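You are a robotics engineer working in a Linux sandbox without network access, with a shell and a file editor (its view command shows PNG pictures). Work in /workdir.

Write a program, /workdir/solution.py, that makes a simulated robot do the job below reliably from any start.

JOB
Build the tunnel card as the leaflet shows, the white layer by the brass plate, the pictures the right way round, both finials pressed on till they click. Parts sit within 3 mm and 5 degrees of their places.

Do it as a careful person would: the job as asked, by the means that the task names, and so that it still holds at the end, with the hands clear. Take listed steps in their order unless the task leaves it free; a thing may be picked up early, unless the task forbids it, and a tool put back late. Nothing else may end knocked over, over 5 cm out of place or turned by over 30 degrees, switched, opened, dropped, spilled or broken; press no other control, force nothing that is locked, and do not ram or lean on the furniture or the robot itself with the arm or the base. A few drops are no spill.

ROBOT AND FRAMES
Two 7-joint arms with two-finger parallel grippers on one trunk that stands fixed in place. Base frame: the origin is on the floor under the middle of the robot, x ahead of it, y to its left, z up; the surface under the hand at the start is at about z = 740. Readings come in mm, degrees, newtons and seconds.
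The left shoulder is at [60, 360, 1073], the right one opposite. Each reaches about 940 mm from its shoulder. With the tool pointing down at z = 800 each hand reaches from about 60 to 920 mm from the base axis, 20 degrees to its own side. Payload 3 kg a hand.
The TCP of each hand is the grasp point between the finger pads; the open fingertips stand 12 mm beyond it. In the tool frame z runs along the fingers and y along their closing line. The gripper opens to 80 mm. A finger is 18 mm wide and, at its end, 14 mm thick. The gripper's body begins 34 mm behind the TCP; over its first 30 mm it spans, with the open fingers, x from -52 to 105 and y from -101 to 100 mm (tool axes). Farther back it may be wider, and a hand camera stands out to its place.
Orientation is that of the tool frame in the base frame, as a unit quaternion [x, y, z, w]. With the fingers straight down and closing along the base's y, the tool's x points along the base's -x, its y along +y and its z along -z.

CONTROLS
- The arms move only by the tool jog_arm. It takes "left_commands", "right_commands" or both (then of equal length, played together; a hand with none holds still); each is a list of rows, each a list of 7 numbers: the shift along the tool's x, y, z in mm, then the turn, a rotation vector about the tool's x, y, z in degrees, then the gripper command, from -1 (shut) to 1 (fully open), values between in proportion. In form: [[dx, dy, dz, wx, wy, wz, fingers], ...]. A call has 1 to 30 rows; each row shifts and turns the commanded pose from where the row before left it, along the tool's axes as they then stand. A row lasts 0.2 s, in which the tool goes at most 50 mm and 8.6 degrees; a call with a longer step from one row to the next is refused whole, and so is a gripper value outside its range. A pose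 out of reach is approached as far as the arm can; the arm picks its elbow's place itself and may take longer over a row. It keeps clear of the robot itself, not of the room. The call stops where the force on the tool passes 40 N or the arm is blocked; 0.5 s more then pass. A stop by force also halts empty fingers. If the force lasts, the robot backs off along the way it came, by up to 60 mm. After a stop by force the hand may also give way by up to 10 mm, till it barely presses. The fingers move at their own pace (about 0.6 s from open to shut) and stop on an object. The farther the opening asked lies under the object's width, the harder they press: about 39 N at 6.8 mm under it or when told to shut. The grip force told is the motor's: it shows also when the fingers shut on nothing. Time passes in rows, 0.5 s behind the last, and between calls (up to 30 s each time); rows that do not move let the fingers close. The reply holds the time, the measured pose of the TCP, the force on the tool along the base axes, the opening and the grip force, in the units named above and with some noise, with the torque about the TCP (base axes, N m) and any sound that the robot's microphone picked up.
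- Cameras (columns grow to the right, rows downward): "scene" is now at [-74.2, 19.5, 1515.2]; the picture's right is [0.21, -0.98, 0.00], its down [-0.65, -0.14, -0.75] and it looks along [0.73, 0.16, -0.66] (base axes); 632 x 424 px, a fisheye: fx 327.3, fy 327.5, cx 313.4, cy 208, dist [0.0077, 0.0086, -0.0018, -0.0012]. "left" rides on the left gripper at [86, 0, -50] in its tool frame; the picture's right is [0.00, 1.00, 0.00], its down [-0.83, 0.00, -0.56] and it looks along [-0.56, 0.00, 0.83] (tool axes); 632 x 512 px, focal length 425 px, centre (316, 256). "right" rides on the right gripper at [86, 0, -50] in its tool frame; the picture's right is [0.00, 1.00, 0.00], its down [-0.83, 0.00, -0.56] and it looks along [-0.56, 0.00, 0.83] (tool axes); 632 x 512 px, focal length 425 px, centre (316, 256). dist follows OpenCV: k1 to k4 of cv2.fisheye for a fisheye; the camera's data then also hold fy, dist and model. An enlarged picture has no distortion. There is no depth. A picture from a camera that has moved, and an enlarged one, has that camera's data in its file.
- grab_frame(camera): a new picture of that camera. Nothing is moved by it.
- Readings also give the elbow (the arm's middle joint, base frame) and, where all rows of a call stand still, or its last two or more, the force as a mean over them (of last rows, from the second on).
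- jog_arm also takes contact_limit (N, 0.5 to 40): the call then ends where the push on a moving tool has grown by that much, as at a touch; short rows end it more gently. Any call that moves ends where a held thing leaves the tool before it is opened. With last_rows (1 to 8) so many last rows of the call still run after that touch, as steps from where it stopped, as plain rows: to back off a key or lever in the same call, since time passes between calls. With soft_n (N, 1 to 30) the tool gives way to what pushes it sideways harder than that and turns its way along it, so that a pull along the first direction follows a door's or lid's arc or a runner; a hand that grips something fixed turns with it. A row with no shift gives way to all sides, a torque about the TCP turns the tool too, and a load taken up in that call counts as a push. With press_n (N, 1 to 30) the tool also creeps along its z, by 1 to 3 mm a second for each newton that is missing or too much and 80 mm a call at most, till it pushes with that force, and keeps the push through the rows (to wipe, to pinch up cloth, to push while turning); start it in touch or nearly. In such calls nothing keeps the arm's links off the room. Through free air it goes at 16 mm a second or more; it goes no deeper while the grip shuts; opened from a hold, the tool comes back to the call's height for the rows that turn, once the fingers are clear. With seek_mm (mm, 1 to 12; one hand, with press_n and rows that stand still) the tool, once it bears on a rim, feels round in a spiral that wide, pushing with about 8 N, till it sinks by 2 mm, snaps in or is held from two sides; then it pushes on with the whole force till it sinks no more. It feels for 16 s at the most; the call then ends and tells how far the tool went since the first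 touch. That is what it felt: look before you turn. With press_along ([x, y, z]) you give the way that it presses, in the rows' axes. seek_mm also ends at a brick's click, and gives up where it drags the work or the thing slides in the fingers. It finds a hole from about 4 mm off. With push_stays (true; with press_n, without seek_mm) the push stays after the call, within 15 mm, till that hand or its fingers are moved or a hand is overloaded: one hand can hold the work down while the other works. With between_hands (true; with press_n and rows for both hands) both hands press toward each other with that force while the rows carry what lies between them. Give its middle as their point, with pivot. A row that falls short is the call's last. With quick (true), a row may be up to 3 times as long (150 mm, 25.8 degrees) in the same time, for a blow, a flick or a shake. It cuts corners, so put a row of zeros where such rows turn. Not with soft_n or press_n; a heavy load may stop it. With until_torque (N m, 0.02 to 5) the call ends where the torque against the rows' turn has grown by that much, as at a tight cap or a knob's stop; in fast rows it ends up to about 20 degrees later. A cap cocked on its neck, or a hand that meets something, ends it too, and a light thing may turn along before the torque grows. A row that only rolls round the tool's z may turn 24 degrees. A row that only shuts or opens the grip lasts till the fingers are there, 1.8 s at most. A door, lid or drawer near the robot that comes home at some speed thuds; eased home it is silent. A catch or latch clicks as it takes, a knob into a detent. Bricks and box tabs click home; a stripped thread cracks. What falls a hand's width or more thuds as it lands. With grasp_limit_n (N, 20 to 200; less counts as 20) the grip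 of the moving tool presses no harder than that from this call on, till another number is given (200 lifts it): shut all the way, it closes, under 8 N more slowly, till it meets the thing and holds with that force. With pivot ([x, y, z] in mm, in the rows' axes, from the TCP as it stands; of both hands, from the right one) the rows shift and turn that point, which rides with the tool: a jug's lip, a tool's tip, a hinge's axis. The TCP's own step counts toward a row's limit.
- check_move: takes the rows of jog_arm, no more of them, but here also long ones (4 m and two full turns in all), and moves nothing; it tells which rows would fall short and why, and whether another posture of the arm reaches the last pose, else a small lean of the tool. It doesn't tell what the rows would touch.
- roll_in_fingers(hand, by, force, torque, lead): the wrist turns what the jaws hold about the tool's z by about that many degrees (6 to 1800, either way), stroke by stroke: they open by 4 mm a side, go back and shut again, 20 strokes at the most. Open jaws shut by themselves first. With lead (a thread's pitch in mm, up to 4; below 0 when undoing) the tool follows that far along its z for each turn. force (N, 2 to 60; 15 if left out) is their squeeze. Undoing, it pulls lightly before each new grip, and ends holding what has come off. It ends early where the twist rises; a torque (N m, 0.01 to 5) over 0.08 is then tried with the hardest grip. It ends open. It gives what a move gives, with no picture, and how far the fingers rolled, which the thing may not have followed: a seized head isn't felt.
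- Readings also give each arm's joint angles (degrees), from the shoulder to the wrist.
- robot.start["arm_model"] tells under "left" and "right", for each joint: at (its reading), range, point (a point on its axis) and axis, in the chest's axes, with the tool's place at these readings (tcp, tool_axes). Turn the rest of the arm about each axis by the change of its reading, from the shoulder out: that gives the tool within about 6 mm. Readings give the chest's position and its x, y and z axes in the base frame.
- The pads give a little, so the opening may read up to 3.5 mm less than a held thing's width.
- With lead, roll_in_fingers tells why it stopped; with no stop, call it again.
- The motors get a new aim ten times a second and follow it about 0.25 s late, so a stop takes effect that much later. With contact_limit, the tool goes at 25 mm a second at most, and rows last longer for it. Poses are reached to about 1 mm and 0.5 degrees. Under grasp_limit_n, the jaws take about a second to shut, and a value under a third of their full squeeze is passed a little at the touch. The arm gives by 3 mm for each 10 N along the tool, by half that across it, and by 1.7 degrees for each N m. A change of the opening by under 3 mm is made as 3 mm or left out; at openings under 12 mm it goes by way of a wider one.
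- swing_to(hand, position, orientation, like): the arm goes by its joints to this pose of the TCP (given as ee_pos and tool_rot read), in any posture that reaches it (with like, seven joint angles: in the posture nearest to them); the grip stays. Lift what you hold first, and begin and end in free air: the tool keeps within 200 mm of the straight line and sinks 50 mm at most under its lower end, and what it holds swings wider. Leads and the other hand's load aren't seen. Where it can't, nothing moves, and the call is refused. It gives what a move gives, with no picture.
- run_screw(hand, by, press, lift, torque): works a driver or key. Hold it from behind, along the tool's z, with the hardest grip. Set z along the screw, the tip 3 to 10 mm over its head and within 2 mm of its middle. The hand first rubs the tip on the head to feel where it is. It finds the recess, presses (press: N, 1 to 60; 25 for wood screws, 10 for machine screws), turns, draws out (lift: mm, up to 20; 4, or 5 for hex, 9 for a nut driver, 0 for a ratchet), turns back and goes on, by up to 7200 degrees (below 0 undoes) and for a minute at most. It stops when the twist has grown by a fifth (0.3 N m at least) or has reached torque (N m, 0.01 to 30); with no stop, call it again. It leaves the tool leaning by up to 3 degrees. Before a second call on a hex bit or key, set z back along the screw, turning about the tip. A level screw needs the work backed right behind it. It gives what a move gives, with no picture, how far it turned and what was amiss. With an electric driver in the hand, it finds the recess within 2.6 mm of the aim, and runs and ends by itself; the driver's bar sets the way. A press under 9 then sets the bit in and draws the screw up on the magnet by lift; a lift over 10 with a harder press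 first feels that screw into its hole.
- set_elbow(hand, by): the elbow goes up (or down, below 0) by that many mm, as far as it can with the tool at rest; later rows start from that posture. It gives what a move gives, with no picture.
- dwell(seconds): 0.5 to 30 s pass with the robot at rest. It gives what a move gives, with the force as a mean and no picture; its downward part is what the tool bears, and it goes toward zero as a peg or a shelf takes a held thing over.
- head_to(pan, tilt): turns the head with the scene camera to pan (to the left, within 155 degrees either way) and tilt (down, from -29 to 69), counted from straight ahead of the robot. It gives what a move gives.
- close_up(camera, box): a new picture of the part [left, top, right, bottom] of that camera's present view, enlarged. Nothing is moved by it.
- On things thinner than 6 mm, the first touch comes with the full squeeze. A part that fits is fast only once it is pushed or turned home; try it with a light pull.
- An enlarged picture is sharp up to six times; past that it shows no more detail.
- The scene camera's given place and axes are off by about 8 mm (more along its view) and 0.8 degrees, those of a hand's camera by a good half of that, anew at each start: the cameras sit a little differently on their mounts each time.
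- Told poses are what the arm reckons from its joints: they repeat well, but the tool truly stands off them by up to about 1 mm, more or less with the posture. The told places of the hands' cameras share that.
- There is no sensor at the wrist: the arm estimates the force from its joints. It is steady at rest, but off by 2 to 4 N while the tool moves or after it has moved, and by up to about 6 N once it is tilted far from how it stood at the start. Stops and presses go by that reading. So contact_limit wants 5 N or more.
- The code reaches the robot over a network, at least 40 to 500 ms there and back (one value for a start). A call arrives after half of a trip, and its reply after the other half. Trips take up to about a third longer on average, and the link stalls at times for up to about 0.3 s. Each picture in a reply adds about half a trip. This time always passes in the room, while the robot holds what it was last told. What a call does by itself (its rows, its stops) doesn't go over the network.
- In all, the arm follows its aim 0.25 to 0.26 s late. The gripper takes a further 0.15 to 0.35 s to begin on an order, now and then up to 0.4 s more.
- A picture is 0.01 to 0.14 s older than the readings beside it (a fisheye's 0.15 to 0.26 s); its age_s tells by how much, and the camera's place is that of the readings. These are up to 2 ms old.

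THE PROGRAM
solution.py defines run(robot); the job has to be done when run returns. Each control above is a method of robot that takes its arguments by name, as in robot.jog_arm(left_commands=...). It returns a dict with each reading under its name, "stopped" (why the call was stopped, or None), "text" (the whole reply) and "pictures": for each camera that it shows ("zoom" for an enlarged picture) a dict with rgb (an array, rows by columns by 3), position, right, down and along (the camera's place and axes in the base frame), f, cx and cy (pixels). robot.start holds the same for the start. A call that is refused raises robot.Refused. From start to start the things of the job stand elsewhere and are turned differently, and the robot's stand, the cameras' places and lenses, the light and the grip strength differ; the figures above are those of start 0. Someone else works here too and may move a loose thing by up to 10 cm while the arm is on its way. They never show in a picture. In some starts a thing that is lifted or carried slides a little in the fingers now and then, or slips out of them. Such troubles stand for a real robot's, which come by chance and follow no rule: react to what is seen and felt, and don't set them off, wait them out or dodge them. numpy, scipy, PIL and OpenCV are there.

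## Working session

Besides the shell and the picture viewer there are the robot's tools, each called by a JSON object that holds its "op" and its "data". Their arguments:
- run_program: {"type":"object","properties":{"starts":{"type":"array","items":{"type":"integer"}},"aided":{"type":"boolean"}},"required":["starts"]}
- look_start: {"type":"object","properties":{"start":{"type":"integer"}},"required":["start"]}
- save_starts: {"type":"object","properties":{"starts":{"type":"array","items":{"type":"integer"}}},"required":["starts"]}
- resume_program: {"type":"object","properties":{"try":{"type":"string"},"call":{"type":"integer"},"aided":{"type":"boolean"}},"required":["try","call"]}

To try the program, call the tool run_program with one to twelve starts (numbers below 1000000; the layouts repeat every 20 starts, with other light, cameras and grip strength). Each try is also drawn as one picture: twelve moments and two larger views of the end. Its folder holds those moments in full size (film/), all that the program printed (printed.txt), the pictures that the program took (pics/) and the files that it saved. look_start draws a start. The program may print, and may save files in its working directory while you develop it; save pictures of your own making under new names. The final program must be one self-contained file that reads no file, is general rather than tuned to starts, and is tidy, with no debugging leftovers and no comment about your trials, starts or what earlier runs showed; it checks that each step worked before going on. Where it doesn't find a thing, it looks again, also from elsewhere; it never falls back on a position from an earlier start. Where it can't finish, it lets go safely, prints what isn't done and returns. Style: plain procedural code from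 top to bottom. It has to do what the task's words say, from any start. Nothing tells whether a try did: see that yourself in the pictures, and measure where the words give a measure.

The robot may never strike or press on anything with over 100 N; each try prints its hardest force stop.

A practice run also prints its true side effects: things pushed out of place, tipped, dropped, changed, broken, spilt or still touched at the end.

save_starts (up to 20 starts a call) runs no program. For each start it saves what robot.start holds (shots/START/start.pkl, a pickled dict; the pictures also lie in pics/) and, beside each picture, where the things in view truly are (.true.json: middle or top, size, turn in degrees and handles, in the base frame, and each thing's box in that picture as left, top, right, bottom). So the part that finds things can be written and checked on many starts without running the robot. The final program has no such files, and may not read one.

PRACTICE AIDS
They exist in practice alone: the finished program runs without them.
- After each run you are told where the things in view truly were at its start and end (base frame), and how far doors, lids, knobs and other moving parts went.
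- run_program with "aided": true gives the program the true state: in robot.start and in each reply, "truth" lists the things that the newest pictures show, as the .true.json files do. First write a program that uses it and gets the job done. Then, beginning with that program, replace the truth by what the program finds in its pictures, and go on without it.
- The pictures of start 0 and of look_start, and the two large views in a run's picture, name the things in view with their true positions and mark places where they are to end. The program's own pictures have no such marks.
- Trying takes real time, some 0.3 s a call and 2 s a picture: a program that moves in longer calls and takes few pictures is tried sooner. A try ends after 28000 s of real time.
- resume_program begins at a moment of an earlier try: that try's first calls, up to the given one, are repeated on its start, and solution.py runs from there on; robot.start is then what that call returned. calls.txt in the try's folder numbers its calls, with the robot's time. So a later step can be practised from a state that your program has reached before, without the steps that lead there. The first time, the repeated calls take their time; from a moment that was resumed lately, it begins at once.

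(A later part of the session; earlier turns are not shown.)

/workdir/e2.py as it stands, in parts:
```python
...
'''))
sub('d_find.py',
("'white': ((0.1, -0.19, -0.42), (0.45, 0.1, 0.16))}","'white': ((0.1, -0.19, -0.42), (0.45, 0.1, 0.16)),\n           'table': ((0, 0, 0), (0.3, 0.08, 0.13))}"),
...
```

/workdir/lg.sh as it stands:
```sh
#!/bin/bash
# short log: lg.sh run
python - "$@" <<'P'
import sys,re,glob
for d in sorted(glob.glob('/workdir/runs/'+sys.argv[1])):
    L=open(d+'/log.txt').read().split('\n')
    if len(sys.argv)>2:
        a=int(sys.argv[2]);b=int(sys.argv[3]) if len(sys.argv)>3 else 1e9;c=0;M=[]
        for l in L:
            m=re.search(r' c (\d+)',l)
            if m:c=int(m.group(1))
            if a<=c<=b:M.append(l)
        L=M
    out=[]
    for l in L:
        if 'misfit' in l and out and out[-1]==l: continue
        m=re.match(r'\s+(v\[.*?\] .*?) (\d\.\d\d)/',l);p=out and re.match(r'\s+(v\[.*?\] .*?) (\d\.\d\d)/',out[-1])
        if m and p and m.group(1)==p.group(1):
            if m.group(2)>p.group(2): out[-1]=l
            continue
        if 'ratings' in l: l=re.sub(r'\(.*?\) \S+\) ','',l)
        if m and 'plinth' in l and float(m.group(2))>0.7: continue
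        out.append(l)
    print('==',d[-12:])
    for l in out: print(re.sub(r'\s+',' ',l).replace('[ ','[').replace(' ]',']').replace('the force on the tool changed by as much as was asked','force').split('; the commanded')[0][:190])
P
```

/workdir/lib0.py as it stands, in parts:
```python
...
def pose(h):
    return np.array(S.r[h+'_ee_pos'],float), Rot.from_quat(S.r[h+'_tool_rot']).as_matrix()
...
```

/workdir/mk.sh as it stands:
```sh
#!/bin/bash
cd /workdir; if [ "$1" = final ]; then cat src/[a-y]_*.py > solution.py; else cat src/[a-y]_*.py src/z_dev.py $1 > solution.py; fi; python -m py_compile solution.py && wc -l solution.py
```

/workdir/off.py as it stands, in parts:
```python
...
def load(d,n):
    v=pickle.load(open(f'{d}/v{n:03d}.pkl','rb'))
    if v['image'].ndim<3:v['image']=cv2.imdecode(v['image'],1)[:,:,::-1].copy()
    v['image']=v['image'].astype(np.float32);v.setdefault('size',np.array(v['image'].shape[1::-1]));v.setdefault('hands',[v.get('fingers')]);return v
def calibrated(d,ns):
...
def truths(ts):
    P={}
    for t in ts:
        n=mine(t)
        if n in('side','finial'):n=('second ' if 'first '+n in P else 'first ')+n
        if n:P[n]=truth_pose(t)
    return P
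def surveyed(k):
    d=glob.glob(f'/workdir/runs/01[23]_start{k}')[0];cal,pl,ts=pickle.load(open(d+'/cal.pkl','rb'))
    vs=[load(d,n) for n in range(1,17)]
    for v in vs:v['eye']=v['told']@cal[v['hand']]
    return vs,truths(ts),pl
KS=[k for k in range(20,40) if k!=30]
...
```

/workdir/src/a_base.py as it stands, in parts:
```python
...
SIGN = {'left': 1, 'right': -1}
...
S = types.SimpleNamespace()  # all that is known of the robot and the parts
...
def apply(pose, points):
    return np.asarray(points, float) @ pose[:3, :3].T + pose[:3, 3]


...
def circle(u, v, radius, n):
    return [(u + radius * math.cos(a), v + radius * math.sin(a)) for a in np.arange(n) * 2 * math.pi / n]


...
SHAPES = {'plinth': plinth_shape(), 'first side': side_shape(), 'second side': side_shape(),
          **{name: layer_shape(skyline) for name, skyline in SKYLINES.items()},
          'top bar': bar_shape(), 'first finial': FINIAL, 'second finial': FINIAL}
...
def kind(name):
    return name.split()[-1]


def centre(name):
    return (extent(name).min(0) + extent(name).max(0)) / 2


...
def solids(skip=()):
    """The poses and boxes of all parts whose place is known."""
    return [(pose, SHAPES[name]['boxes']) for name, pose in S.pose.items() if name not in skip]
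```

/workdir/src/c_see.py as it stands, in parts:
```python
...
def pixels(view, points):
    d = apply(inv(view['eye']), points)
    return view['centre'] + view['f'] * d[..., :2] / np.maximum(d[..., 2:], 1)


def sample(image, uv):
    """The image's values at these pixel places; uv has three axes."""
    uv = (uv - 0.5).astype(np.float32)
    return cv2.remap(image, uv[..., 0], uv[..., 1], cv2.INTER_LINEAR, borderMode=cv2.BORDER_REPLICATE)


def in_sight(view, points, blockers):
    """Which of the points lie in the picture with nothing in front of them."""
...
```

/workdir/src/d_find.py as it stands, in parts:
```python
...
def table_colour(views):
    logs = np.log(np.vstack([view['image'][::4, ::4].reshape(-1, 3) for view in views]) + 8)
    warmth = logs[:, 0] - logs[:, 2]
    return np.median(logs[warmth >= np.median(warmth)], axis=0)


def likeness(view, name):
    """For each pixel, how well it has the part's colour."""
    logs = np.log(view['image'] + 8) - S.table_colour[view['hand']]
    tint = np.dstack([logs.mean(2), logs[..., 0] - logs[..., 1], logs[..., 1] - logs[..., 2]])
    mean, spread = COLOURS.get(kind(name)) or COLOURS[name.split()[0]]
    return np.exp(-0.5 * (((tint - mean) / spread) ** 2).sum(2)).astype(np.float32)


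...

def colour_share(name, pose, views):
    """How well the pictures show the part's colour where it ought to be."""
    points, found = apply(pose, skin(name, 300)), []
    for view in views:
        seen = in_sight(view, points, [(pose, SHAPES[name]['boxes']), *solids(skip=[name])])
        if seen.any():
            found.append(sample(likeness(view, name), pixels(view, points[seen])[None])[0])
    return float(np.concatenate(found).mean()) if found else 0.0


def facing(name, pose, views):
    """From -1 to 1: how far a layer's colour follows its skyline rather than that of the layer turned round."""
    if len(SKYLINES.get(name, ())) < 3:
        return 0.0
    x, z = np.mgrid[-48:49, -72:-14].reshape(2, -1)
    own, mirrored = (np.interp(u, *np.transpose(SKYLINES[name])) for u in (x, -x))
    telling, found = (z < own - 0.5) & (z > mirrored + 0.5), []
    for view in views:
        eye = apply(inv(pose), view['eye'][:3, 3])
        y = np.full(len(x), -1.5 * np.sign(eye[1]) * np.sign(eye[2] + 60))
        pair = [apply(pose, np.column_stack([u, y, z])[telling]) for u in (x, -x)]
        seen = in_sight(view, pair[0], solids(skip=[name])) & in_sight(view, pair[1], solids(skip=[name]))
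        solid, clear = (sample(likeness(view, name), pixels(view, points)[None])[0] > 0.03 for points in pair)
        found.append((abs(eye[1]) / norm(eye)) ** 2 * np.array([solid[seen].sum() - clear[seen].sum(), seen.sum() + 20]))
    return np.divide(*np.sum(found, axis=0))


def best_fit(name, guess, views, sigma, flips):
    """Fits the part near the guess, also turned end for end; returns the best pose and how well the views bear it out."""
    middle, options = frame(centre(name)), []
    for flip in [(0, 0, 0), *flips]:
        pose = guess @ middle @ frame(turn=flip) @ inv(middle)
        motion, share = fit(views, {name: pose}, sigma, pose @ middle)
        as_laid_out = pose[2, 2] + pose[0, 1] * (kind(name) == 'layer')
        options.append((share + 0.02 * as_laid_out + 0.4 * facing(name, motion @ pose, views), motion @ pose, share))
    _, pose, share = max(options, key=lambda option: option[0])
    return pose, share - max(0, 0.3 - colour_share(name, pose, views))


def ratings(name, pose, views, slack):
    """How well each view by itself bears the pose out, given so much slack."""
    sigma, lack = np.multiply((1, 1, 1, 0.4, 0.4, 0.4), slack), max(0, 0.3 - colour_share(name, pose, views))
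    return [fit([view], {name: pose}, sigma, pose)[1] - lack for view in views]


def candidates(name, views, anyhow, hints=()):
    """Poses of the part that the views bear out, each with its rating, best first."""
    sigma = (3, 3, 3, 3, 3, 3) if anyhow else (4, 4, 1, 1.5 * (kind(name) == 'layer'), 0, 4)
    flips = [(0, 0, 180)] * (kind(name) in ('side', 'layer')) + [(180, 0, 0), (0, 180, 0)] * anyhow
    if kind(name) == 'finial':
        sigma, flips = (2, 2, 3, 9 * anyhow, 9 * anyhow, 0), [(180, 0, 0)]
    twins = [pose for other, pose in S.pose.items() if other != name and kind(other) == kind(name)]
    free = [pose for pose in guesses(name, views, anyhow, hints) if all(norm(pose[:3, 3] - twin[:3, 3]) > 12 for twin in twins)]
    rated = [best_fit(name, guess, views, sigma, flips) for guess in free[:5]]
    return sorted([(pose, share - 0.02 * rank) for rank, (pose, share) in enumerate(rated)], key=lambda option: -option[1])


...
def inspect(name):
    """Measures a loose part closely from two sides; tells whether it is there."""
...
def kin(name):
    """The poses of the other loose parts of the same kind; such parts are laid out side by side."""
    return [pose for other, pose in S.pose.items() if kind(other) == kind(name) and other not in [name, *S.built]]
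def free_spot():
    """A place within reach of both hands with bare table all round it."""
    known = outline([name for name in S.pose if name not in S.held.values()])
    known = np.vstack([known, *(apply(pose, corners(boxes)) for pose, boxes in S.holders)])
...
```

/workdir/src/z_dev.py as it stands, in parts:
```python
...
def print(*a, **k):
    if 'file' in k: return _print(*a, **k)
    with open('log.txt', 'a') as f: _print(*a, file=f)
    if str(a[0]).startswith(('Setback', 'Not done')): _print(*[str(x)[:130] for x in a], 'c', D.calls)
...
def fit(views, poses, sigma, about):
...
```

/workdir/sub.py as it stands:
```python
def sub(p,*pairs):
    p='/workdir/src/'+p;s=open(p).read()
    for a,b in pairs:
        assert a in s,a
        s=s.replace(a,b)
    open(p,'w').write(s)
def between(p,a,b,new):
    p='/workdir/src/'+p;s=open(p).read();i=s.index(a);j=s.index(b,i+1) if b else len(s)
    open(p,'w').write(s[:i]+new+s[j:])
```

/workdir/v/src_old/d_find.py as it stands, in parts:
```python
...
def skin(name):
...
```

```bash
cd /workdir && cat show.py && ./lg.sh '018_start104' 0 36 | grep cand; ./lg.sh '018_start104' 326 336; python show.py 3 0.66 runs/018_start104:137,138,139,140,162,163; awk '$2>=52 && $2<=64' runs/018_start103/jog.txt | cut -c1-220; awk '$2>=82 && $2<=89' runs/018_start100/jog.txt | cut -c1-220
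```

```text
import sys,pickle,cv2,numpy as np,glob
# show.py cols scale run:n run:n ...
cols=int(sys.argv[1]);sc=float(sys.argv[2]);ims=[]
for a in sys.argv[3:]:
    r,ns=a.split(':')
    for n in ns.split(','):
        d=glob.glob(f'runs/{r}')[0];o=glob.glob(f'{d}/o{int(n):03d}.jpg')
        im=cv2.imread(o[0]) if o else (lambda i: cv2.imdecode(i,1) if i.ndim<3 else i[:,:,::-1])(pickle.load(open(f'{d}/v{int(n):03d}.pkl','rb'))['image'])
        im=cv2.resize(im[::-1,::-1].copy(),(int(632*sc),int(512*sc)),interpolation=cv2.INTER_AREA);cv2.putText(im,f'{r} {n}',(4,16),0,0.5,(0,255,255),1);ims.append(im)
while len(ims)%cols: ims.append(0*ims[0])
cv2.imwrite('v/m.png',np.vstack([np.hstack(ims[i:i+cols]) for i in range(0,len(ims),cols)]))
 cand plinth False [1] | 0.95 vs [1.9 0.2 1.4] tilt 0/0 yaw -43/137 | 0.72 vs [-115.2 -190.4 0.8] tilt 0/0 yaw 89/137 | 0.70 vs [271.9 -16.3 1.] tilt 0/0 yaw 169/137
 cand plinth False [5] | 1.00 vs [3.7 -4.9 1.3] tilt 0/0 yaw -43/137 | 0.62 vs [287.4 -95. 0.8] tilt 0/0 yaw 92/137 | 0.58 vs [40.1 -256. 1.1] tilt 0/0 yaw 93/137
 cand plinth False [2] | 1.00 vs [0.3 -0.9 1.7] tilt 0/0 yaw -43/137 | 0.64 vs [-40.6 84.8 0.9] tilt 0/0 yaw -175/137 | 0.51 vs [253.6 6.7 1.2] tilt 0/0 yaw 75/137
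 cand plinth False [6] | 0.92 vs [1.5 -5.3 1.5] tilt 0/0 yaw -43/137 | 0.61 vs [-53.9 -401.5 0.8] tilt 0/0 yaw 90/137 | 0.56 vs [271.1 -96.1 0.4] tilt 0/0 yaw 92/137
 cand first side False [1, 2, 3, 4, 5, 6, 7, 8] | 0.81 vs [-0.8 0.1 0.6] tilt 0/0 yaw -90/-91 | 0.74 vs [0.1 0.6 -0.3] tilt 0/0 yaw -90/-91 | 0.54 vs [-42.6 -38.4 0.9] tilt 0/0 yaw 16/-91
 cand second side False [1, 2, 3, 4, 5, 6, 7, 8] | 0.78 vs [0.2 0.6 -0.4] tilt 0/0 yaw -90/-91 | 0.52 vs [-41.5 0.9 -0.2] tilt 0/0 yaw -91/-91 | 0.42 vs [-133.4 -165.9 -1.] tilt 0/0 yaw 2/-9
 cand yellow layer False [1, 2, 3, 4, 5, 6, 7, 8] | 0.85 vs [0.4 -0.7 -0.2] tilt 0/0 yaw -86/-85 | 0.69 vs [-1.8 26.4 -0.] tilt 0/0 yaw -86/-85 | 0.44 vs [-38.4 -3.7 0.8] tilt 1/0 yaw -86/-8
 cand purple layer False [1, 2, 3, 4, 5, 6, 7, 8] | 0.81 vs [0.3 -2.2 -1.] tilt 0/0 yaw -86/-85 | 0.45 vs [8.8 14.9 -0.9] tilt 1/0 yaw 82/-85 | 0.33 vs [3.5 100. 0.7] tilt 0/0 yaw -106/-85
 cand red layer False [1, 2, 3, 4, 5, 6, 7, 8] | 0.91 vs [0.5 -1.4 0.9] tilt 0/0 yaw -86/-85 | 0.76 vs [-1.5 24. 1.1] tilt 0/0 yaw -86/-85 | 0.67 vs [-3.2 46.2 1.2] tilt 0/0 yaw 94/-85
 cand blue layer False [1, 2, 3, 4, 5, 6, 7, 8] | 0.78 vs [0.3 -1.3 -1.3] tilt 0/0 yaw -86/-85 | 0.65 vs [-1.8 23.6 -0.7] tilt 0/0 yaw -86/-85 | 0.57 vs [-39.4 -711.6 0.6] tilt 0/0 yaw -51/-
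 cand green layer False [1, 2, 3, 4, 5, 6, 7, 8] | 0.86 vs [0.4 -0.3 -0.1] tilt 2/2 yaw -86/-85 | 0.66 vs [-1. 23.2 0.3] tilt 2/2 yaw 94/-85 | 0.55 vs [-1.9 109.3 -0.] tilt 2/2 yaw -91/-85
 cand white layer False [1, 2, 3, 4, 5, 6, 7, 8] | 0.88 vs [0.7 -1.4 -0.3] tilt 3/3 yaw -86/-85 | 0.68 vs [169.6 -731.8 -0.] tilt 0/3 yaw -99/-85 | 0.61 vs [195.7 -313. 0.7] tilt 0/3 yaw -89
 cand top bar False [1, 2, 3, 4, 5, 6, 7, 8] | 0.81 vs [-0.5 -0.1 -0.6] tilt 0/0 yaw -90/-91 | 0.61 vs [136.4 -27.4 0.5] tilt 0/0 yaw -91/-91 | 0.55 vs [0.6 -128.1 0.2] tilt 0/0 yaw -89/-91
 cand first finial False [1, 2, 3, 4, 5, 6, 7, 8] | 0.79 vs [-0.9 0.5 -0.6] tilt 0/0 yaw -120/-91 | 0.74 vs [-21.7 -232.5 -4.8] tilt 0/0 yaw -101/-89 | 0.74 vs [-0.2 -0.1 -0.7] tilt 0/0 yaw 
 cand second finial False [1, 2, 3, 4, 5, 6, 7, 8] | 0.78 vs [-21.6 -233.4 -5.8] tilt 0/0 yaw -94/-89 | 0.76 vs [-0.2 -0.1 -0.7] tilt 0/0 yaw -83/-89 | 0.74 vs [45.4 -170.4 -5.4] tilt 180/0 
== 018_start104
 take (second finial) c 335 t 650.1
 plan (second finial) -> (right ([-1.6 0. -0.6 0. 170. -0.] 16 28 1.67) 0)
 v[139] second finial 0.50/[30] d [0.5 0.1 0.9 -0. -0. -0.] vs [-14.1 -210.8 2.2] tilt 58/0 yaw -89/-89
left 52 19 [ 539.7  287.1 1020.   139.    86.   -32. ] [  18.   -1.  -17.  127.   25.   68. -128.] 260 [-1.1  1.3  0.5] 80.0 None
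right 55 5 [ 477.3   41.3  858.5  124.2 -130.3   -0.5] [ 12.  28.  32. 120. -23.  38. -28.] 228 [-1.1  0.7 -1.1] 10.4 None
right 58 11 [ 477.5   42.4  842.9  124.3 -130.2   -0.9] [ 13.  30.  31. 120. -24.  36. -27.] 227 [-1.3  0.4  4.1] 10.4 None
right 61 4 [ 477.5   42.3  843.  -124.2  130.1    0.9] [ 13.  30.  31. 120. -24.  36. -27.] 227 [-0.6  1.6 -0.6] 21.2 None
right 62 5 [ 477.3   41.6  910.8 -123.9  130.1    1.1] [  9.  21.  36. 120. -17.  43. -32.] 227 [ 0.3  0.1 -1.8] 21.2 None
right 82 5 [734.5  -6.5 857.1 -92.5 153.6   0.4] [ 10.  56.  26.  68. -25.  60. -23.] 48 [ 0.3 -0.8  2.5] 10.6 None
right 85 2 [735.1  -5.1 857.8 -92.8 154.1  -0.2] [ 11.  57.  26.  67. -25.  61. -23.] 45 [-0.6  0.4  0.7] 10.6 None
right 88 11 [734.9  -5.9 852.  -92.5 153.6   0.2] [ 11.  57.  26.  68. -25.  60. -23.] 47 [-1.1 -0.3  3.6] 10.6 stopped in row 6 (right hand): the force on the tool changed by as much as was asked; the commanded pose now
right 89 2 [734.9  -5.9 852.1 -92.6 153.7   0.4] [ 11.  57.  26.  68. -25.  60. -23.] 47 [-1.4 -0.4  3.5] 10.6 NoneTraceback (most recent call last):
  File "/workdir/show.py", line 7, in <module>
    d=glob.glob(f'runs/{r}')[0];o=glob.glob(f'{d}/o{int(n):03d}.jpg')
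      ~~~~~~~~~~~~~~~~~~~~~~^^^
IndexError: list index out of range
```

View /workdir/v/m.png

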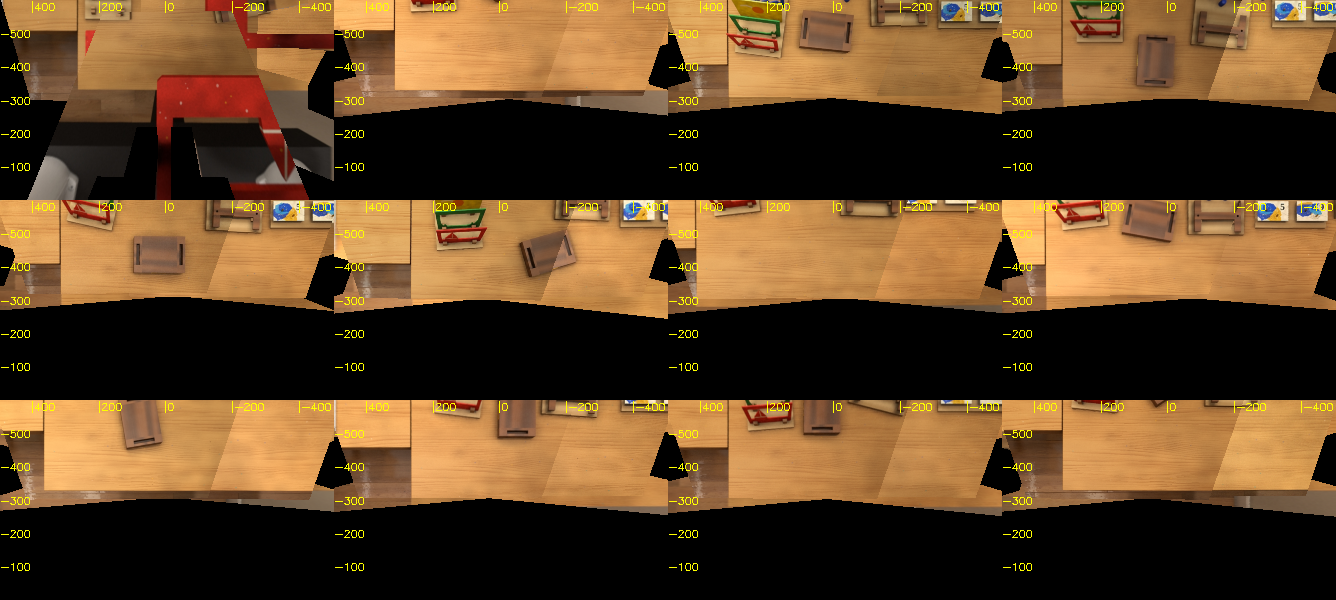

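```bash
cd /workdir && python show.py 3 0.7 018_start104:5,8,137,138,162,163 018_start103:24,26,27
```

```text
(no output)
```

View /workdir/v/m.png

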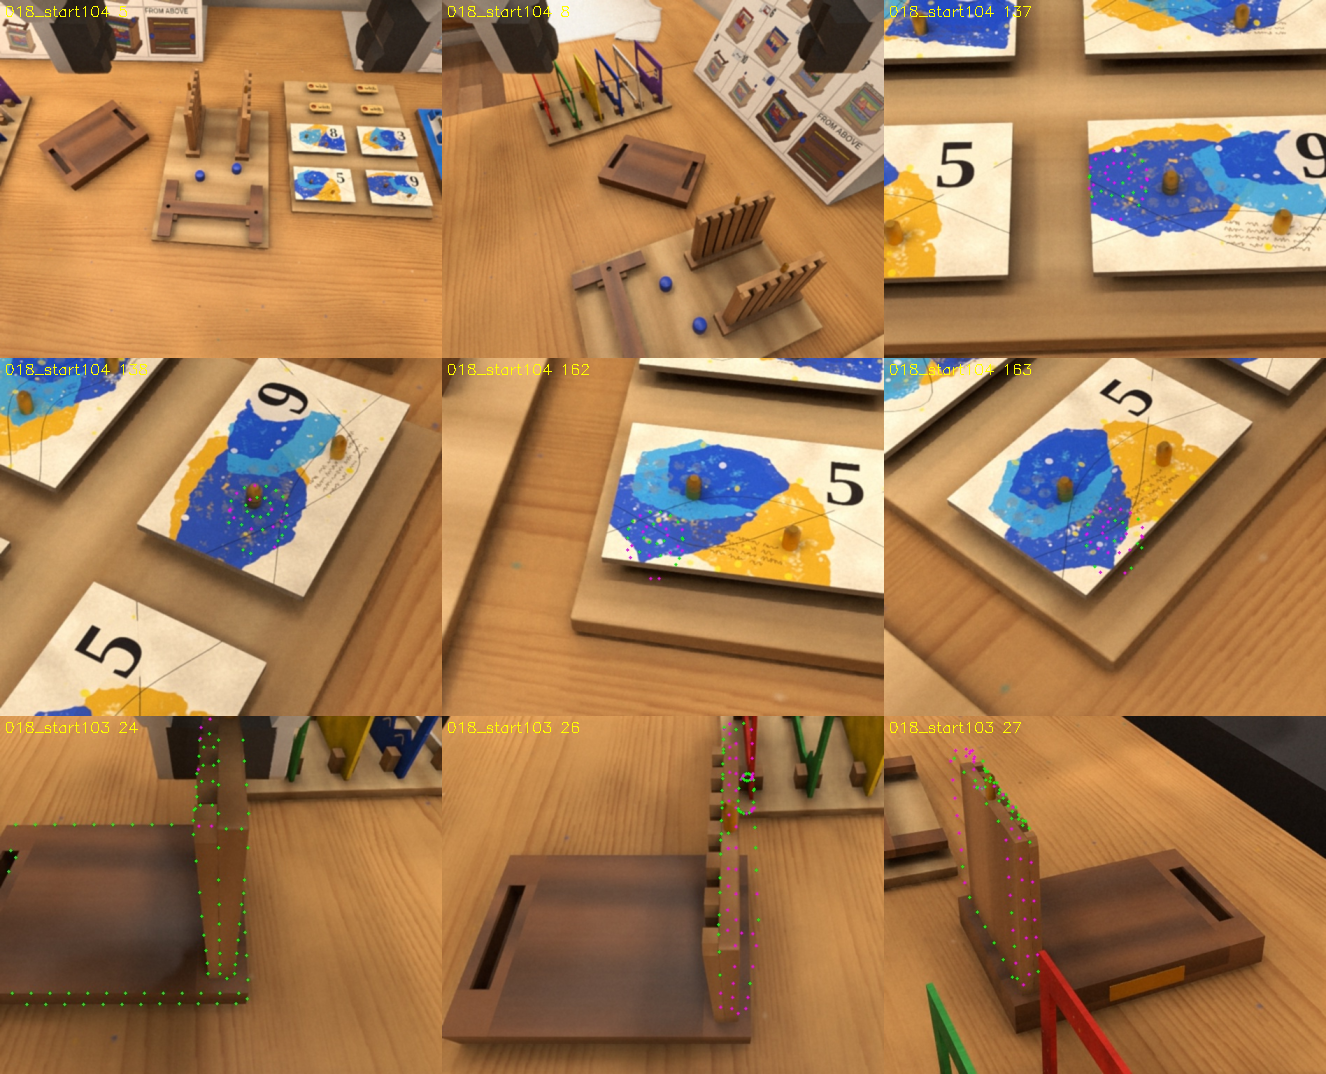

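```bash
cd /workdir && for r in 100 101 102 103 105 106 107; do echo $r $(grep -E 'heard' runs/018_start$r/log.txt | sed 's/.*heard: //' | tr '\n' '|'); done; ./lg.sh '018_start102' 42 215 | grep -v -E 'ratings|^ v\[[0-9, ]*\] [a-z ]* 0\.[0-5]'
```

```text
100 snap c 324|snap c 351|
101 snap c 337|snap c 404|
102 thud c 50|thud c 152|snap c 502|snap c 539|
103 snap c 305|snap c 332|
105 snap c 326|snap c 358|
106 thud c 77|snap c 320|snap c 350|
107 snap c 304|snap c 332|
== 018_start102
 take (first side) c 42 t 123.1
 plan (first side) -> (right ([0. 0. -6. 127.3 -127.3 0.] 11 30 0.00) 0)
 v[19] first side 0.90/[98] d [-0.1 0.2 -0.1 0.1 -0. 0.] vs [0.3 0. 0.7] tilt 0/0 yaw -89/-89
 put (right first side) c 49 t 138.1
 [heard] heard: thud c 50
 [stopped] stopped in row 8 (right hand): the held thing left the tool
Setback: the right arm stopped: stopped in row 8 (right hand): the held thing left the tool
 build_in (first side) c 52 t 143.8
 inspect (first side) -> False
 survey () c 56 t 150.2
 cand first side False [22, 23, 24, 25, 26, 27, 28, 29] | 0.73 vs [-0.3 -0.9 -0.2] tilt 0/0 yaw -89/-89 | 0.42 vs [-188.9 -192.4 -0.] tilt 0/0 yaw 5/-89 | 0.42 vs [-199.9 -149.5 -0.5] tilt 0
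 cand first side True [22, 23, 24, 25, 26, 27, 28, 29] | 0.83 vs [1.5 0.5 -2.1] tilt 95/96 yaw 89/91 | 0.82 vs [45.1 -272.1 11.4] tilt 137/0 yaw -1/-89 | 0.78 vs [48.6 -236. 7.9] tilt 132/0 
 v[30, 31] first side 0.83/[300, 263] d [1.8 -1.3 0.4 -0.3 -1.4 -0.7] vs [0.1 0.9 -0.3] tilt 96/96 yaw 97/91
 inspect (first side) -> True
 misfit (first side) -> (180.33 -102.78 170.53)
 take (first side) c 80 t 220.6
 plan (first side) -> (right ([6.8 0. -97.2 142.8 0. -109.6] 60 74 2.50) 0)
 v[32] first side 0.90/[161] d [1.1 -0.7 0.1 -0. -0. 0.4] vs [-0.6 1. 0.8] tilt 96/96 yaw 94/91
 [stopped] stopped in row 5 (right hand): force
Setback: the fingers did not get hold of the first side
 audit () c 86 t 236.6
 build_in (first side) c 93 t 255.7
 v[36, 37] first side 0.86/[315, 235] d [0. -0.2 -0.1 0.6 0.1 0.3] vs [-0.8 0.8 0.8] tilt 96/96 yaw 91/91
 inspect (first side) -> True
 misfit (first side) -> (177.25 -101.25 170.09)
 take (first side) c 98 t 270.4
 plan (first side) -> (right ([8.7 0. -101.3 0. -75. 0.] 60 74 4.50) 0)
 v[38] first side 0.99/[224] d [0.5 0.6 -0.1 0. 0. 0.1] vs [-0.2 0.9 1.3] tilt 96/96 yaw 90/91
 study (right first side) c 105 t 289.7
 v[39, 40, 41] first side 0.74/[234, 236, 241] d [0.4 1. -0.1 0.1 39.6 0.2] vs [-0.3 1.3 0.4] tilt 105/104 yaw 119/120
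 v[39, 40, 41] first side 0.74/[234, 236, 241] d [0.4 1. -0.1 0.1 19.6 0.1] vs [-0.3 1.3 0.5] tilt 105/104 yaw 119/120
 v[39, 40, 41] first side 0.74/[234, 236, 241] d [0.4 1. -0.1 0.2 -0.4 0.1] vs [-0.3 1.3 0.5] tilt 105/104 yaw 119/120
 v[39, 40, 41] first side 0.74/[234, 236, 241] d [0.4 1. -0.1 0.2 -20.4 0.1] vs [-0.3 1.3 0.5] tilt 105/104 yaw 119/120
 hand_over (right first side) c 111 t 302.3
 v[42] first side 0.91/[99] d [-0.4 -0.3 -0.8 -0.1 0.1 0.1] vs [-0.3 -0.8 2.1] tilt 60/60 yaw -86/-86
 v[43] first side 0.85/[101] d [-0.3 0.1 -0.3 0.2 0.1 0.1] vs [-0.2 -1.2 2.1] tilt 60/60 yaw -86/-86
 put (left first side) c 123 t 337.2
 v[44, 45] first side 0.81/[51, 65] d [-0. -1.3 -0.1 -0.6 0.2 -0.3] vs [1.5 0.3 1.2] tilt 1/1 yaw 84/84
 v[46, 47] first side 0.86/[51, 68] d [0.3 -0. 0.2 -0.1 0.1 -0.] vs [1.1 0.2 0.7] tilt 0/1 yaw 84/84
 v[48, 49] first side 0.86/[51, 67] d [-0.1 0.1 -0.3 0.1 -0. -0.] vs [1.2 0.7 1.] tilt 0/0 yaw 84/84
 misfit (first side) -> (0.19 0.55 0.37)
 v[50, 51] first side 0.89/[101, 115] d [-0.1 -0.6 0.2 -0.3 0.1 -0.1] vs [1.5 -0.3 0.6] tilt 0/0 yaw 84/84
 misfit (first side) -> (0.36 0.22 0.33)
 build_in (second side) c 139 t 368.1
 v[52, 53] second side 0.89/[197, 143] d [-0.9 -0.3 1. -0.1 -0. -0.1] vs [-0.5 -0.1 0.6] tilt 0/0 yaw -89/-89
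 inspect (second side) -> True
 misfit (second side) -> (378.03 1.11 6.66)
 take (second side) c 144 t 384.8
 plan (second side) -> (right ([0. 0. -6. 127.3 -127.3 0.] 11 30 0.00) 0)
 v[54] second side 0.87/[98] d [-0.3 0.5 0.1 0. -0.1 0.1] vs [-0. 0.2 0.7] tilt 0/0 yaw -89/-89
 put (right second side) c 151 t 399.9
 [heard] heard: thud c 152
 [stopped] stopped in row 7 (right hand): the held thing left the tool
Setback: the right arm stopped: stopped in row 7 (right hand): the held thing left the tool
 build_in (second side) c 154 t 405.6
 inspect (second side) -> False
 survey () c 158 t 411.8
 cand second side False [57, 58, 59, 60, 61, 62, 63, 64] | 0.45 vs [-169.8 -217.7 40.8] tilt 0/110 yaw 179/91 | 0.42 vs [-170. -243.3 41.5] tilt 0/110 yaw 179/91 | 0.40 vs [-164.1 -47. 0.8] 
 cand second side True [57, 58, 59, 60, 61, 62, 63, 64] | 0.75 vs [0.9 0.3 -2.6] tilt 110/110 yaw 91/91 | 0.72 vs [72.2 -329.2 58.1] tilt 55/110 yaw -0/91 | 0.66 vs [-184.8 -245.4 31.3] tilt
 v[65, 66] second side 0.82/[263, 259] d [1.9 -0.8 -0.2 -0.3 -0.5 -0.1] vs [0.1 0.8 -0.7] tilt 110/110 yaw 92/91
 inspect (second side) -> True
 misfit (second side) -> (249.69 -99.69 110.31)
 take (second side) c 183 t 484.8
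 plan (second side) -> (right ([6.8 0. -97.2 142.8 0. -109.6] 60 74 2.50) 0)
 v[67] second side 0.86/[162] d [0.8 -0.6 0.1 -0. -0. 0.1] vs [-0.5 1.2 0.] tilt 110/110 yaw 91/91
 [stopped] stopped in row 5 (right hand): the held thing left the tool
Setback: the right arm stopped: stopped in row 5 (right hand): the held thing left the tool
 audit () c 192 t 507.7
 v[68, 69, 70] first side 0.95/[147, 112, 147] d [-0. -0. 0.1 -0. 0. -0.1] vs [1.4 -0.7 -0.1] tilt 0/0 yaw 84/84
 misfit (first side) -> (0.05 0.08 0.10)
 build_in (second side) c 199 t 527.1
 v[71, 72] second side 0.85/[311, 241] d [-0.1 -0.5 -3.2 -0.4 0.1 0.2] vs [-0. 1.1 0.] tilt 110/110 yaw 91/91
 inspect (second side) -> True
 misfit (second side) -> (251.22 -97.23 110.19)
 take (second side) c 205 t 545.9
 plan (second side) -> (right ([8.7 0. -101.3 109.6 -0. -142.8] 60 74 4.50) 0)
 v[73] second side 0.83/[161] d [-0.2 -0.1 0.2 -0.1 -0.1 -0.] vs [-0.2 1.3 -0.2] tilt 110/110 yaw 91/91
 study (right second side) c 212 t 562.8
 v[74, 75, 76] second side 0.89/[44, 262, 265] d [-0.8 -2.1 0.7 0.2 19.7 -0.1] vs [0.9 1.5 0.2] tilt 104/104 yaw 89/89
 v[74, 75, 76] second side 0.89/[44, 262, 265] d [-0.8 -2.1 0.7 0.2 -0.3 -0.2] vs [0.9 1.5 0.2] tilt 104/104 yaw 89/89
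 v[74, 75, 76] second side 0.89/[44, 262, 265] d [-0.8 -2.1 0.6 0.2 -20.3 -0.2] vs [0.9 1.5 0.2] tilt 104/104 yaw 89/89
```

```bash
cd /workdir && ./lg.sh '018_start102' 440 500 | grep -v -E 'ratings'; ./lg.sh '018_start106' 70 100 | grep -v -E 'ratings'; cat off.py
```

```text
== 018_start102
 take (first finial) c 444 t 1079.9
 plan (first finial) -> (right ([-8.9 0. -13.2 0. 70. -0.] 16 28 18.33) 0)
 v[172] first finial 0.65/[34] d [0.5 0.7 0.3 0. 0. -0.] vs [-70.2 -241.4 -3.4] tilt 164/0 yaw -92/-89
 [stopped] stopped in row 2 (right hand): force
Setback: the fingers did not get hold of the first finial
 build_in (first finial) c 450 t 1094.7
 v[173, 174] first finial 0.59/[26, 30] d [-3.1 2.7 -1. 12. 18.8 0.] vs [-67.4 -238.3 -3.5] tilt 37/0 yaw -90/-89
 inspect (first finial) -> False
 survey () c 454 t 1103.4
 cand first finial False [175, 176, 177, 178, 179, 180, 181, 182] | 0.86 vs [-1. -0.4 -0.5] tilt 0/0 yaw 166/-89 | 0.84 vs [-70.3 -243.2 -3.2] tilt 180/0 yaw -178/-89 | 0.76 vs [-87.1 -125.9
 cand first finial True [175, 176, 177, 178, 179, 180, 181, 182] | 0.94 vs [-65.5 -216.2 6.2] tilt 127/0 yaw 150/-89 | 0.92 vs [-70.5 -249.4 -5.9] tilt 75/0 yaw 110/-89 | 0.86 vs [-0.9 -0.4 
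 v[183, 184] first finial 0.52/[30, 28] d [-0.4 -2.2 5.9 1. 14. 0.] vs [-63.6 -220.1 10.8] tilt 43/0 yaw 139/-89
 inspect (first finial) -> False
 v[185, 186] first finial 0.52/[35, 25] d [1.7 -3.9 -7.3 22.8 -10.1 -0.] vs [-76.8 -249.9 -11.5] tilt 99/0 yaw 100/-89
 inspect (first finial) -> False
 v[187, 188] first finial 1.00/[28, 30] d [0.7 -0.4 0.3 3.7 -1. 0.] vs [-0.8 0.4 0.] tilt 0/0 yaw 106/-89
 inspect (first finial) -> True
 misfit (first finial) -> (221.59 -105.69 0.05)
 take (first finial) c 486 t 1187.4
 plan (first finial) -> (right ([0. 0. -0.5 127.3 127.3 0.] 16 28 0.00) 0)
 v[189] first finial 0.97/[30] d [0.1 -0.4 -0.2 0. 0. -0.] vs [-0.8 0.8 -0.1] tilt 0/0 yaw 174/-89
 put (right first finial) c 493 t 1204.0
 v[190, 191] first finial 1.00/[25, 5] d [0.5 0.4 -0.9 -0.5 0.9 0.] vs [-0.1 0.7 -0.1] tilt 1/0 yaw 84/-178
 v[192, 193] first finial 1.00/[25, 7] d [-0.1 0.2 0. -0. 0.1 0.] vs [-0.2 1.3 -0.3] tilt 0/1 yaw 84/-178
== 018_start106
 put (right second side) c 76 t 182.9
 [heard] heard: thud c 77
 [stopped] stopped in row 7 (right hand): the held thing left the tool
Setback: the right arm stopped: stopped in row 7 (right hand): the held thing left the tool
 build_in (second side) c 79 t 188.2
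 v[31, 32] second side 0.63/[204, 149] d [-7.5 -10.6 4.8 1.7 0.6 9.8] vs [7.4 3.5 -5.7] tilt 2/0 yaw -83/-82
 inspect (second side) -> True
 misfit (second side) -> (272.80 5.46 170.51)
 take (second side) c 83 t 194.3
 plan (second side) -> (right ([0. 0. -6. 127.3 -127.3 0.] 11 30 0.00) 0)
 v[33] second side 0.63/[113] d [2.6 -4.1 -0.8 0.1 0. 0.7] vs [3.7 0.5 -6.6] tilt 2/0 yaw -82/-82
 put (right second side) c 90 t 208.9
 v[34, 35] second side 0.95/[58, 115] d [2.8 -0.3 -7.5 -0.2 2.1 -0.5] vs [0.7 0.1 1.2] tilt 2/2 yaw 106/107
 v[36, 37] second side 0.95/[57, 75] d [0.2 -0.1 -0.2 -0.2 -0. -0.1] vs [1. -0.3 1.3] tilt 0/0 yaw 107/107
 v[38, 39] second side 0.93/[58, 76] d [-0.2 0.3 0.1 0.1 -0.2 0.] vs [0.8 -0.1 1.2] tilt 0/0 yaw 107/107
import pickle,importlib,sys,numpy as np,cv2
import solution as s
from solution import *
np.set_printoptions(precision=2,suppress=True,linewidth=200)
def V(run,n):
    import glob
    v=pickle.load(open(glob.glob(f'/workdir/runs/{run:03d}_*/v{n:03d}.pkl')[0],'rb'));v['image']=v['image'].astype(np.float32);S.pose=dict(v['poses']);return v
def overlay(v,poses):
    im=np.clip(v['image'],0,255).astype(np.uint8)[:,:,::-1].copy();pieces=visible_pieces(v,poses,solids(skip=poses))
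    if len(pieces):
        pts,nn,w=nearest_edges(v,pieces,3);uv=pixels(v,pieces).mean(1);ok=(w>0)&(abs(((pts-uv)*nn).sum(1))<1.5)
        for p,o in zip(uv,ok): cv2.circle(im,(int(p[0]),int(p[1])),2,(0,255,0) if o else (255,0,255),-1)
    return im
import glob,time
def load(d,n):
    v=pickle.load(open(f'{d}/v{n:03d}.pkl','rb'))
    if v['image'].ndim<3:v['image']=cv2.imdecode(v['image'],1)[:,:,::-1].copy()
    v['image']=v['image'].astype(np.float32);v.setdefault('size',np.array(v['image'].shape[1::-1]));v.setdefault('hands',[v.get('fingers')]);return v
def calibrated(d,ns):
    cal={}
    for n in range(13,40):
        try:v=load(d,n)
        except: break
        cal[v['hand']]=inv(v['told'])@v['eye']
    vs=[load(d,n) for n in ns]
    for v in vs:v['eye']=v['told']@cal[v['hand']]
    return vs
exec(open('/workdir/src/z_dev.py').read().split('def truth_pose')[1].split('def from_truth')[0].join(['def truth_pose','']))
def truths(ts):
    P={}
    for t in ts:
        n=mine(t)
        if n in('side','finial'):n=('second ' if 'first '+n in P else 'first ')+n
        if n:P[n]=truth_pose(t)
    return P
def surveyed(k):
    d=glob.glob(f'/workdir/runs/01[23]_start{k}')[0];cal,pl,ts=pickle.load(open(d+'/cal.pkl','rb'))
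    vs=[load(d,n) for n in range(1,17)]
    for v in vs:v['eye']=v['told']@cal[v['hand']]
    return vs,truths(ts),pl
KS=[k for k in range(20,40) if k!=30]
S.rng=np.random.default_rng(0)
```

```bash
cd /workdir && python - <<'E'
from sub import sub, between
between('d_find.py', 'def colour_share', 'def facing', '''def colour_fault(name, pose, views):
    """How far the pictures lack the part's colour on it, or show it round a finial, as they do on a patch of paint."""
    points, on, beside = apply(pose, skin(name, 300)), [0.0], [0.0]
    for view in views:
        like, others = likeness(view, name), solids(skip=[name])
        seen = in_sight(view, points, [(pose, SHAPES[name]['boxes']), *others])
        on += list(sample(like, pixels(view, points)[None])[0, seen])
        if kind(name) == 'finial' and seen.any():
            ring = apply(pose, centre(name)) + circle(0, 0, 14, 24) @ view['eye'][:3, :2].T
            beside += list(sample(like, pixels(view, ring)[None])[0, in_sight(view, ring, others)] > 0.03)
    return max(0, 0.3 - np.mean(on)) + max(0, np.mean(beside) - 0.1)


''')
sub('d_find.py',
 ("return pose, share - max(0, 0.3 - colour_share(name, pose, views))", "return pose, share - colour_fault(name, pose, views)"),
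 ("""    sigma, lack = np.multiply((1, 1, 1, 0.4, 0.4, 0.4), slack), max(0, 0.3 - colour_share(name, pose, views))
    return [fit([view], {name: pose}, sigma, pose)[1] - lack for view in views]""",
  """    sigma, fault = np.multiply((1, 1, 1, 0.4, 0.4, 0.4), slack), colour_fault(name, pose, views)
    return [fit([view], {name: pose}, sigma, pose)[1] - fault for view in views]"""),
 ("for guess in free[:5]]", "for guess in free[:8 if kind(name) == 'finial' else 5]]"),
 ("""    return [pose for other, pose in S.pose.items() if kind(other) == kind(name) and other not in [name, *S.built]]
def free""", """    return [pose for other, pose in S.pose.items() if kind(other) == kind(name) and other not in [name, *S.built]]


def free"""))
E
./mk.sh final; cat > t21.py <<'E'
from off import *
import sys
def test(tag, vs, T, tc):
    S.table_colour=tc
    for anyhow in (False, True):
        S.pose={n:p for n,p in T.items() if 'finial' not in n}
        t=time.time(); c=candidates('first finial', vs, anyhow)
        tr=[apply(T[n],centre(n)) for n in T if 'finial' in n]
        out=[(('T' if min(norm(apply(p,centre('first finial'))-q) for q in tr)<6 else 'f')+f'{r:.2f}') for p,r in c[:5]]
        print(tag, anyhow, len(tr), *out, end=' | ')
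    print(flush=True)
for d in sorted(glob.glob('runs/018*'))[int(sys.argv[1])::2]:
    vs=calibrated(d,range(1,9)); v=load(d,17)
    ts={}
    for n in range(1,17):
        for t in load(d,n)['truth']: ts[(t['name'],tuple(np.round(np.array(t['centre'])/8)))]=t
    test(d[-3:], vs, truths(ts.values()), v['table_colour'])
for k in KS[int(sys.argv[1])::2]:
    if k<28: continue
    vs,T,pl=surveyed(k); vs=vs[:8]
    test(k, vs, T, {h:table_colour([v for v in vs if v['hand']==h]) for h in SIGN})
E
python t21.py 0 > v/a.txt 2>&1 & python t21.py 1 > v/b.txt 2>&1; wait; cat v/a.txt v/b.txt
```

```text
1414 solution.py
100 False 2 T0.92 T0.80 f0.38 f0.34 f0.28 | 100 True 2 T0.95 T0.81 f0.52 f0.38 f0.37 | 
102 False 2 T0.84 T0.83 f0.49 f0.48 f0.47 | 102 True 2 T0.85 T0.81 f0.67 f0.60 f0.40 | 
104 False 2 T0.79 T0.75 f0.43 f0.42 f0.29 | 104 True 2 T0.77 T0.76 f0.73 f0.54 f0.24 | 
106 False 2 T0.99 T0.97 f0.64 f0.40 f0.27 | 106 True 2 T0.99 T0.97 f0.76 f0.70 f0.59 | 
28 False 2 T0.88 T0.84 f0.50 f0.46 f0.34 | 28 True 2 T0.92 T0.83 f0.65 f0.58 f0.57 | 
31 False 2 T0.92 T0.89 f0.48 f0.48 f0.37 | 31 True 2 T0.93 T0.88 f0.84 f0.47 f0.46 | 
33 False 2 T0.99 T0.94 f0.46 f0.45 f0.31 | 33 True 2 T0.98 T0.96 f0.85 f0.63 f0.58 | 
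35 False 2 T0.96 T0.87 f0.49 f0.38 f0.36 | 35 True 2 T0.94 T0.88 f0.69 f0.49 f0.45 | 
37 False 2 T0.97 T0.97 f0.49 f0.48 f0.25 | 37 True 2 T0.98 T0.96 f0.73 f0.53 f0.51 | 
39 False 2 T0.85 T0.83 f0.47 f0.39 f0.26 | 39 True 2 T0.85 T0.81 f0.77 f0.55 f0.37 | 
101 False 2 T0.88 T0.86 f0.39 f0.38 f0.34 | 101 True 2 T0.92 T0.88 f0.43 f0.39 f0.37 | 
103 False 2 T0.95 T0.91 f0.54 f0.35 f0.33 | 103 True 2 T0.94 T0.93 f0.80 f0.63 f0.53 | 
105 False 2 T0.95 T0.94 f0.46 f0.46 f0.40 | 105 True 2 T0.93 T0.91 f0.89 f0.68 f0.56 | 
107 False 2 T0.94 T0.91 f0.38 f0.37 f0.36 | 107 True 2 T0.95 T0.92 f0.57 f0.50 f0.50 | 
29 False 2 T0.96 T0.89 f0.50 f0.50 f0.44 | 29 True 2 T0.96 T0.90 f0.62 f0.53 f0.49 | 
32 False 2 T0.95 T0.92 f0.45 f0.36 f0.34 | 32 True 2 T0.96 f0.75 f0.61 f0.58 f0.54 | 
34 False 2 T0.97 T0.96 f0.50 f0.44 f0.41 | 34 True 2 T1.00 T0.97 f0.54 f0.44 f0.38 | 
36 False 2 T0.98 T0.97 f0.46 f0.29 f0.24 | 36 True 2 T0.97 T0.97 f0.72 f0.45 f0.41 | 
38 False 2 T0.86 T0.76 f0.46 f0.35 f0.34 | 38 True 2 T0.89 T0.76 f0.72 f0.50 f0.44 | 
```

```bash
cd /workdir && cat > t22.py <<'E'
from off import *
import re
for d in sorted(glob.glob('runs/018*')):
    L=open(d+'/log.txt').read().split('\n'); seen=[]
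    for i,l in enumerate(L):
        m=re.match(r'\s+v\[(\d+), (\d+)\] (\w+ finial)',l)
        if m and any('inspect' in x for x in L[i:i+6]) and m.groups() not in seen:
            seen.append(m.groups())
            vs=[load(d,int(m.group(k))) for k in (1,2)]; name=m.group(3)
            S.pose=dict(vs[0]['poses']); S.table_colour=vs[0]['table_colour']
            s.look_round=lambda *a: vs; s.nearer_hand=lambda n:'left'
            r=[]; R=s.ratings
            def rr(*a): r.append(R(*a)); return r[-1]
            s.ratings=rr; ok=s.inspect(name); s.ratings=R
            t=min([t for v in vs for t in v['truth'] if 'finial' in t['name']] or [{'centre':(0,0,0)}],key=lambda t:norm(apply(S.pose[name],centre(name))-t['centre']))
            print(d[-3:],m.group(1),ok,np.round(r[0],2),round(norm(apply(S.pose[name],centre(name))-t['centre']),1),end=' ; ')
    print()
E
python t22.py
```

```text
100 130 True [1. 1.] 0.8 ; 100 141 True [1. 1.] 1.0 ; 
101 134 True [0.97 0.87] 0.9 ; 101 145 False [0.13 0.39] 303.9 ; 101 155 True [1. 1.] 1.2 ; 101 166 True [1. 1.] 1.5 ; 101 168 True [0.97 1.  ] 0.9 ; 
102 170 False [0.1 0.4] 250.9 ; 102 173 False [0.37 0.24] 251.4 ; 102 183 False [0.1 0.2] 226.0 ; 102 185 False [0.5  0.33] 259.2 ; 102 187 True [1. 1.] 0.8 ; 102 201 True [1. 1.] 0.6 ; 
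103 121 True [1. 1.] 0.4 ; 103 132 True [1. 1.] 0.7 ; 
104 116 True [1. 1.] 0.9 ; 104 127 False [0.24 0.24] 234.5 ; 104 137 False [0.32 0.15] 207.1 ; 104 140 False [0.24 0.5 ] 211.3 ; 104 146 False [0.2  0.36] 209.9 ; 104 156 False [0.44 0.42] 233.9 ; 104 158 False [0.37 0.11] 205.2 ; 104 160 False [0.26 0.36] 174.8 ; 104 162 True [0.75 0.57] 119.0 ; 104 165 True [0.59 0.76] 120.5 ; 104 168 False [0.53 0.36] 119.3 ; 104 174 False [0.58 0.5 ] 121.3 ; 104 177 False [0.53 0.5 ] 120.1 ; 104 180 False [0.49 0.34] 119.2 ; 104 183 False [0.48 0.53] 121.2 ; 
105 122 True [1. 1.] 0.9 ; 105 135 True [0.97 0.97] 1.2 ; 105 137 True [1. 1.] 1.0 ; 105 142 True [1. 1.] 1.4 ; 
106 124 True [1. 1.] 0.9 ; 106 135 True [1. 1.] 1.0 ; 
107 118 True [1. 1.] 0.5 ; 107 131 True [1. 1.] 0.9 ; 
```

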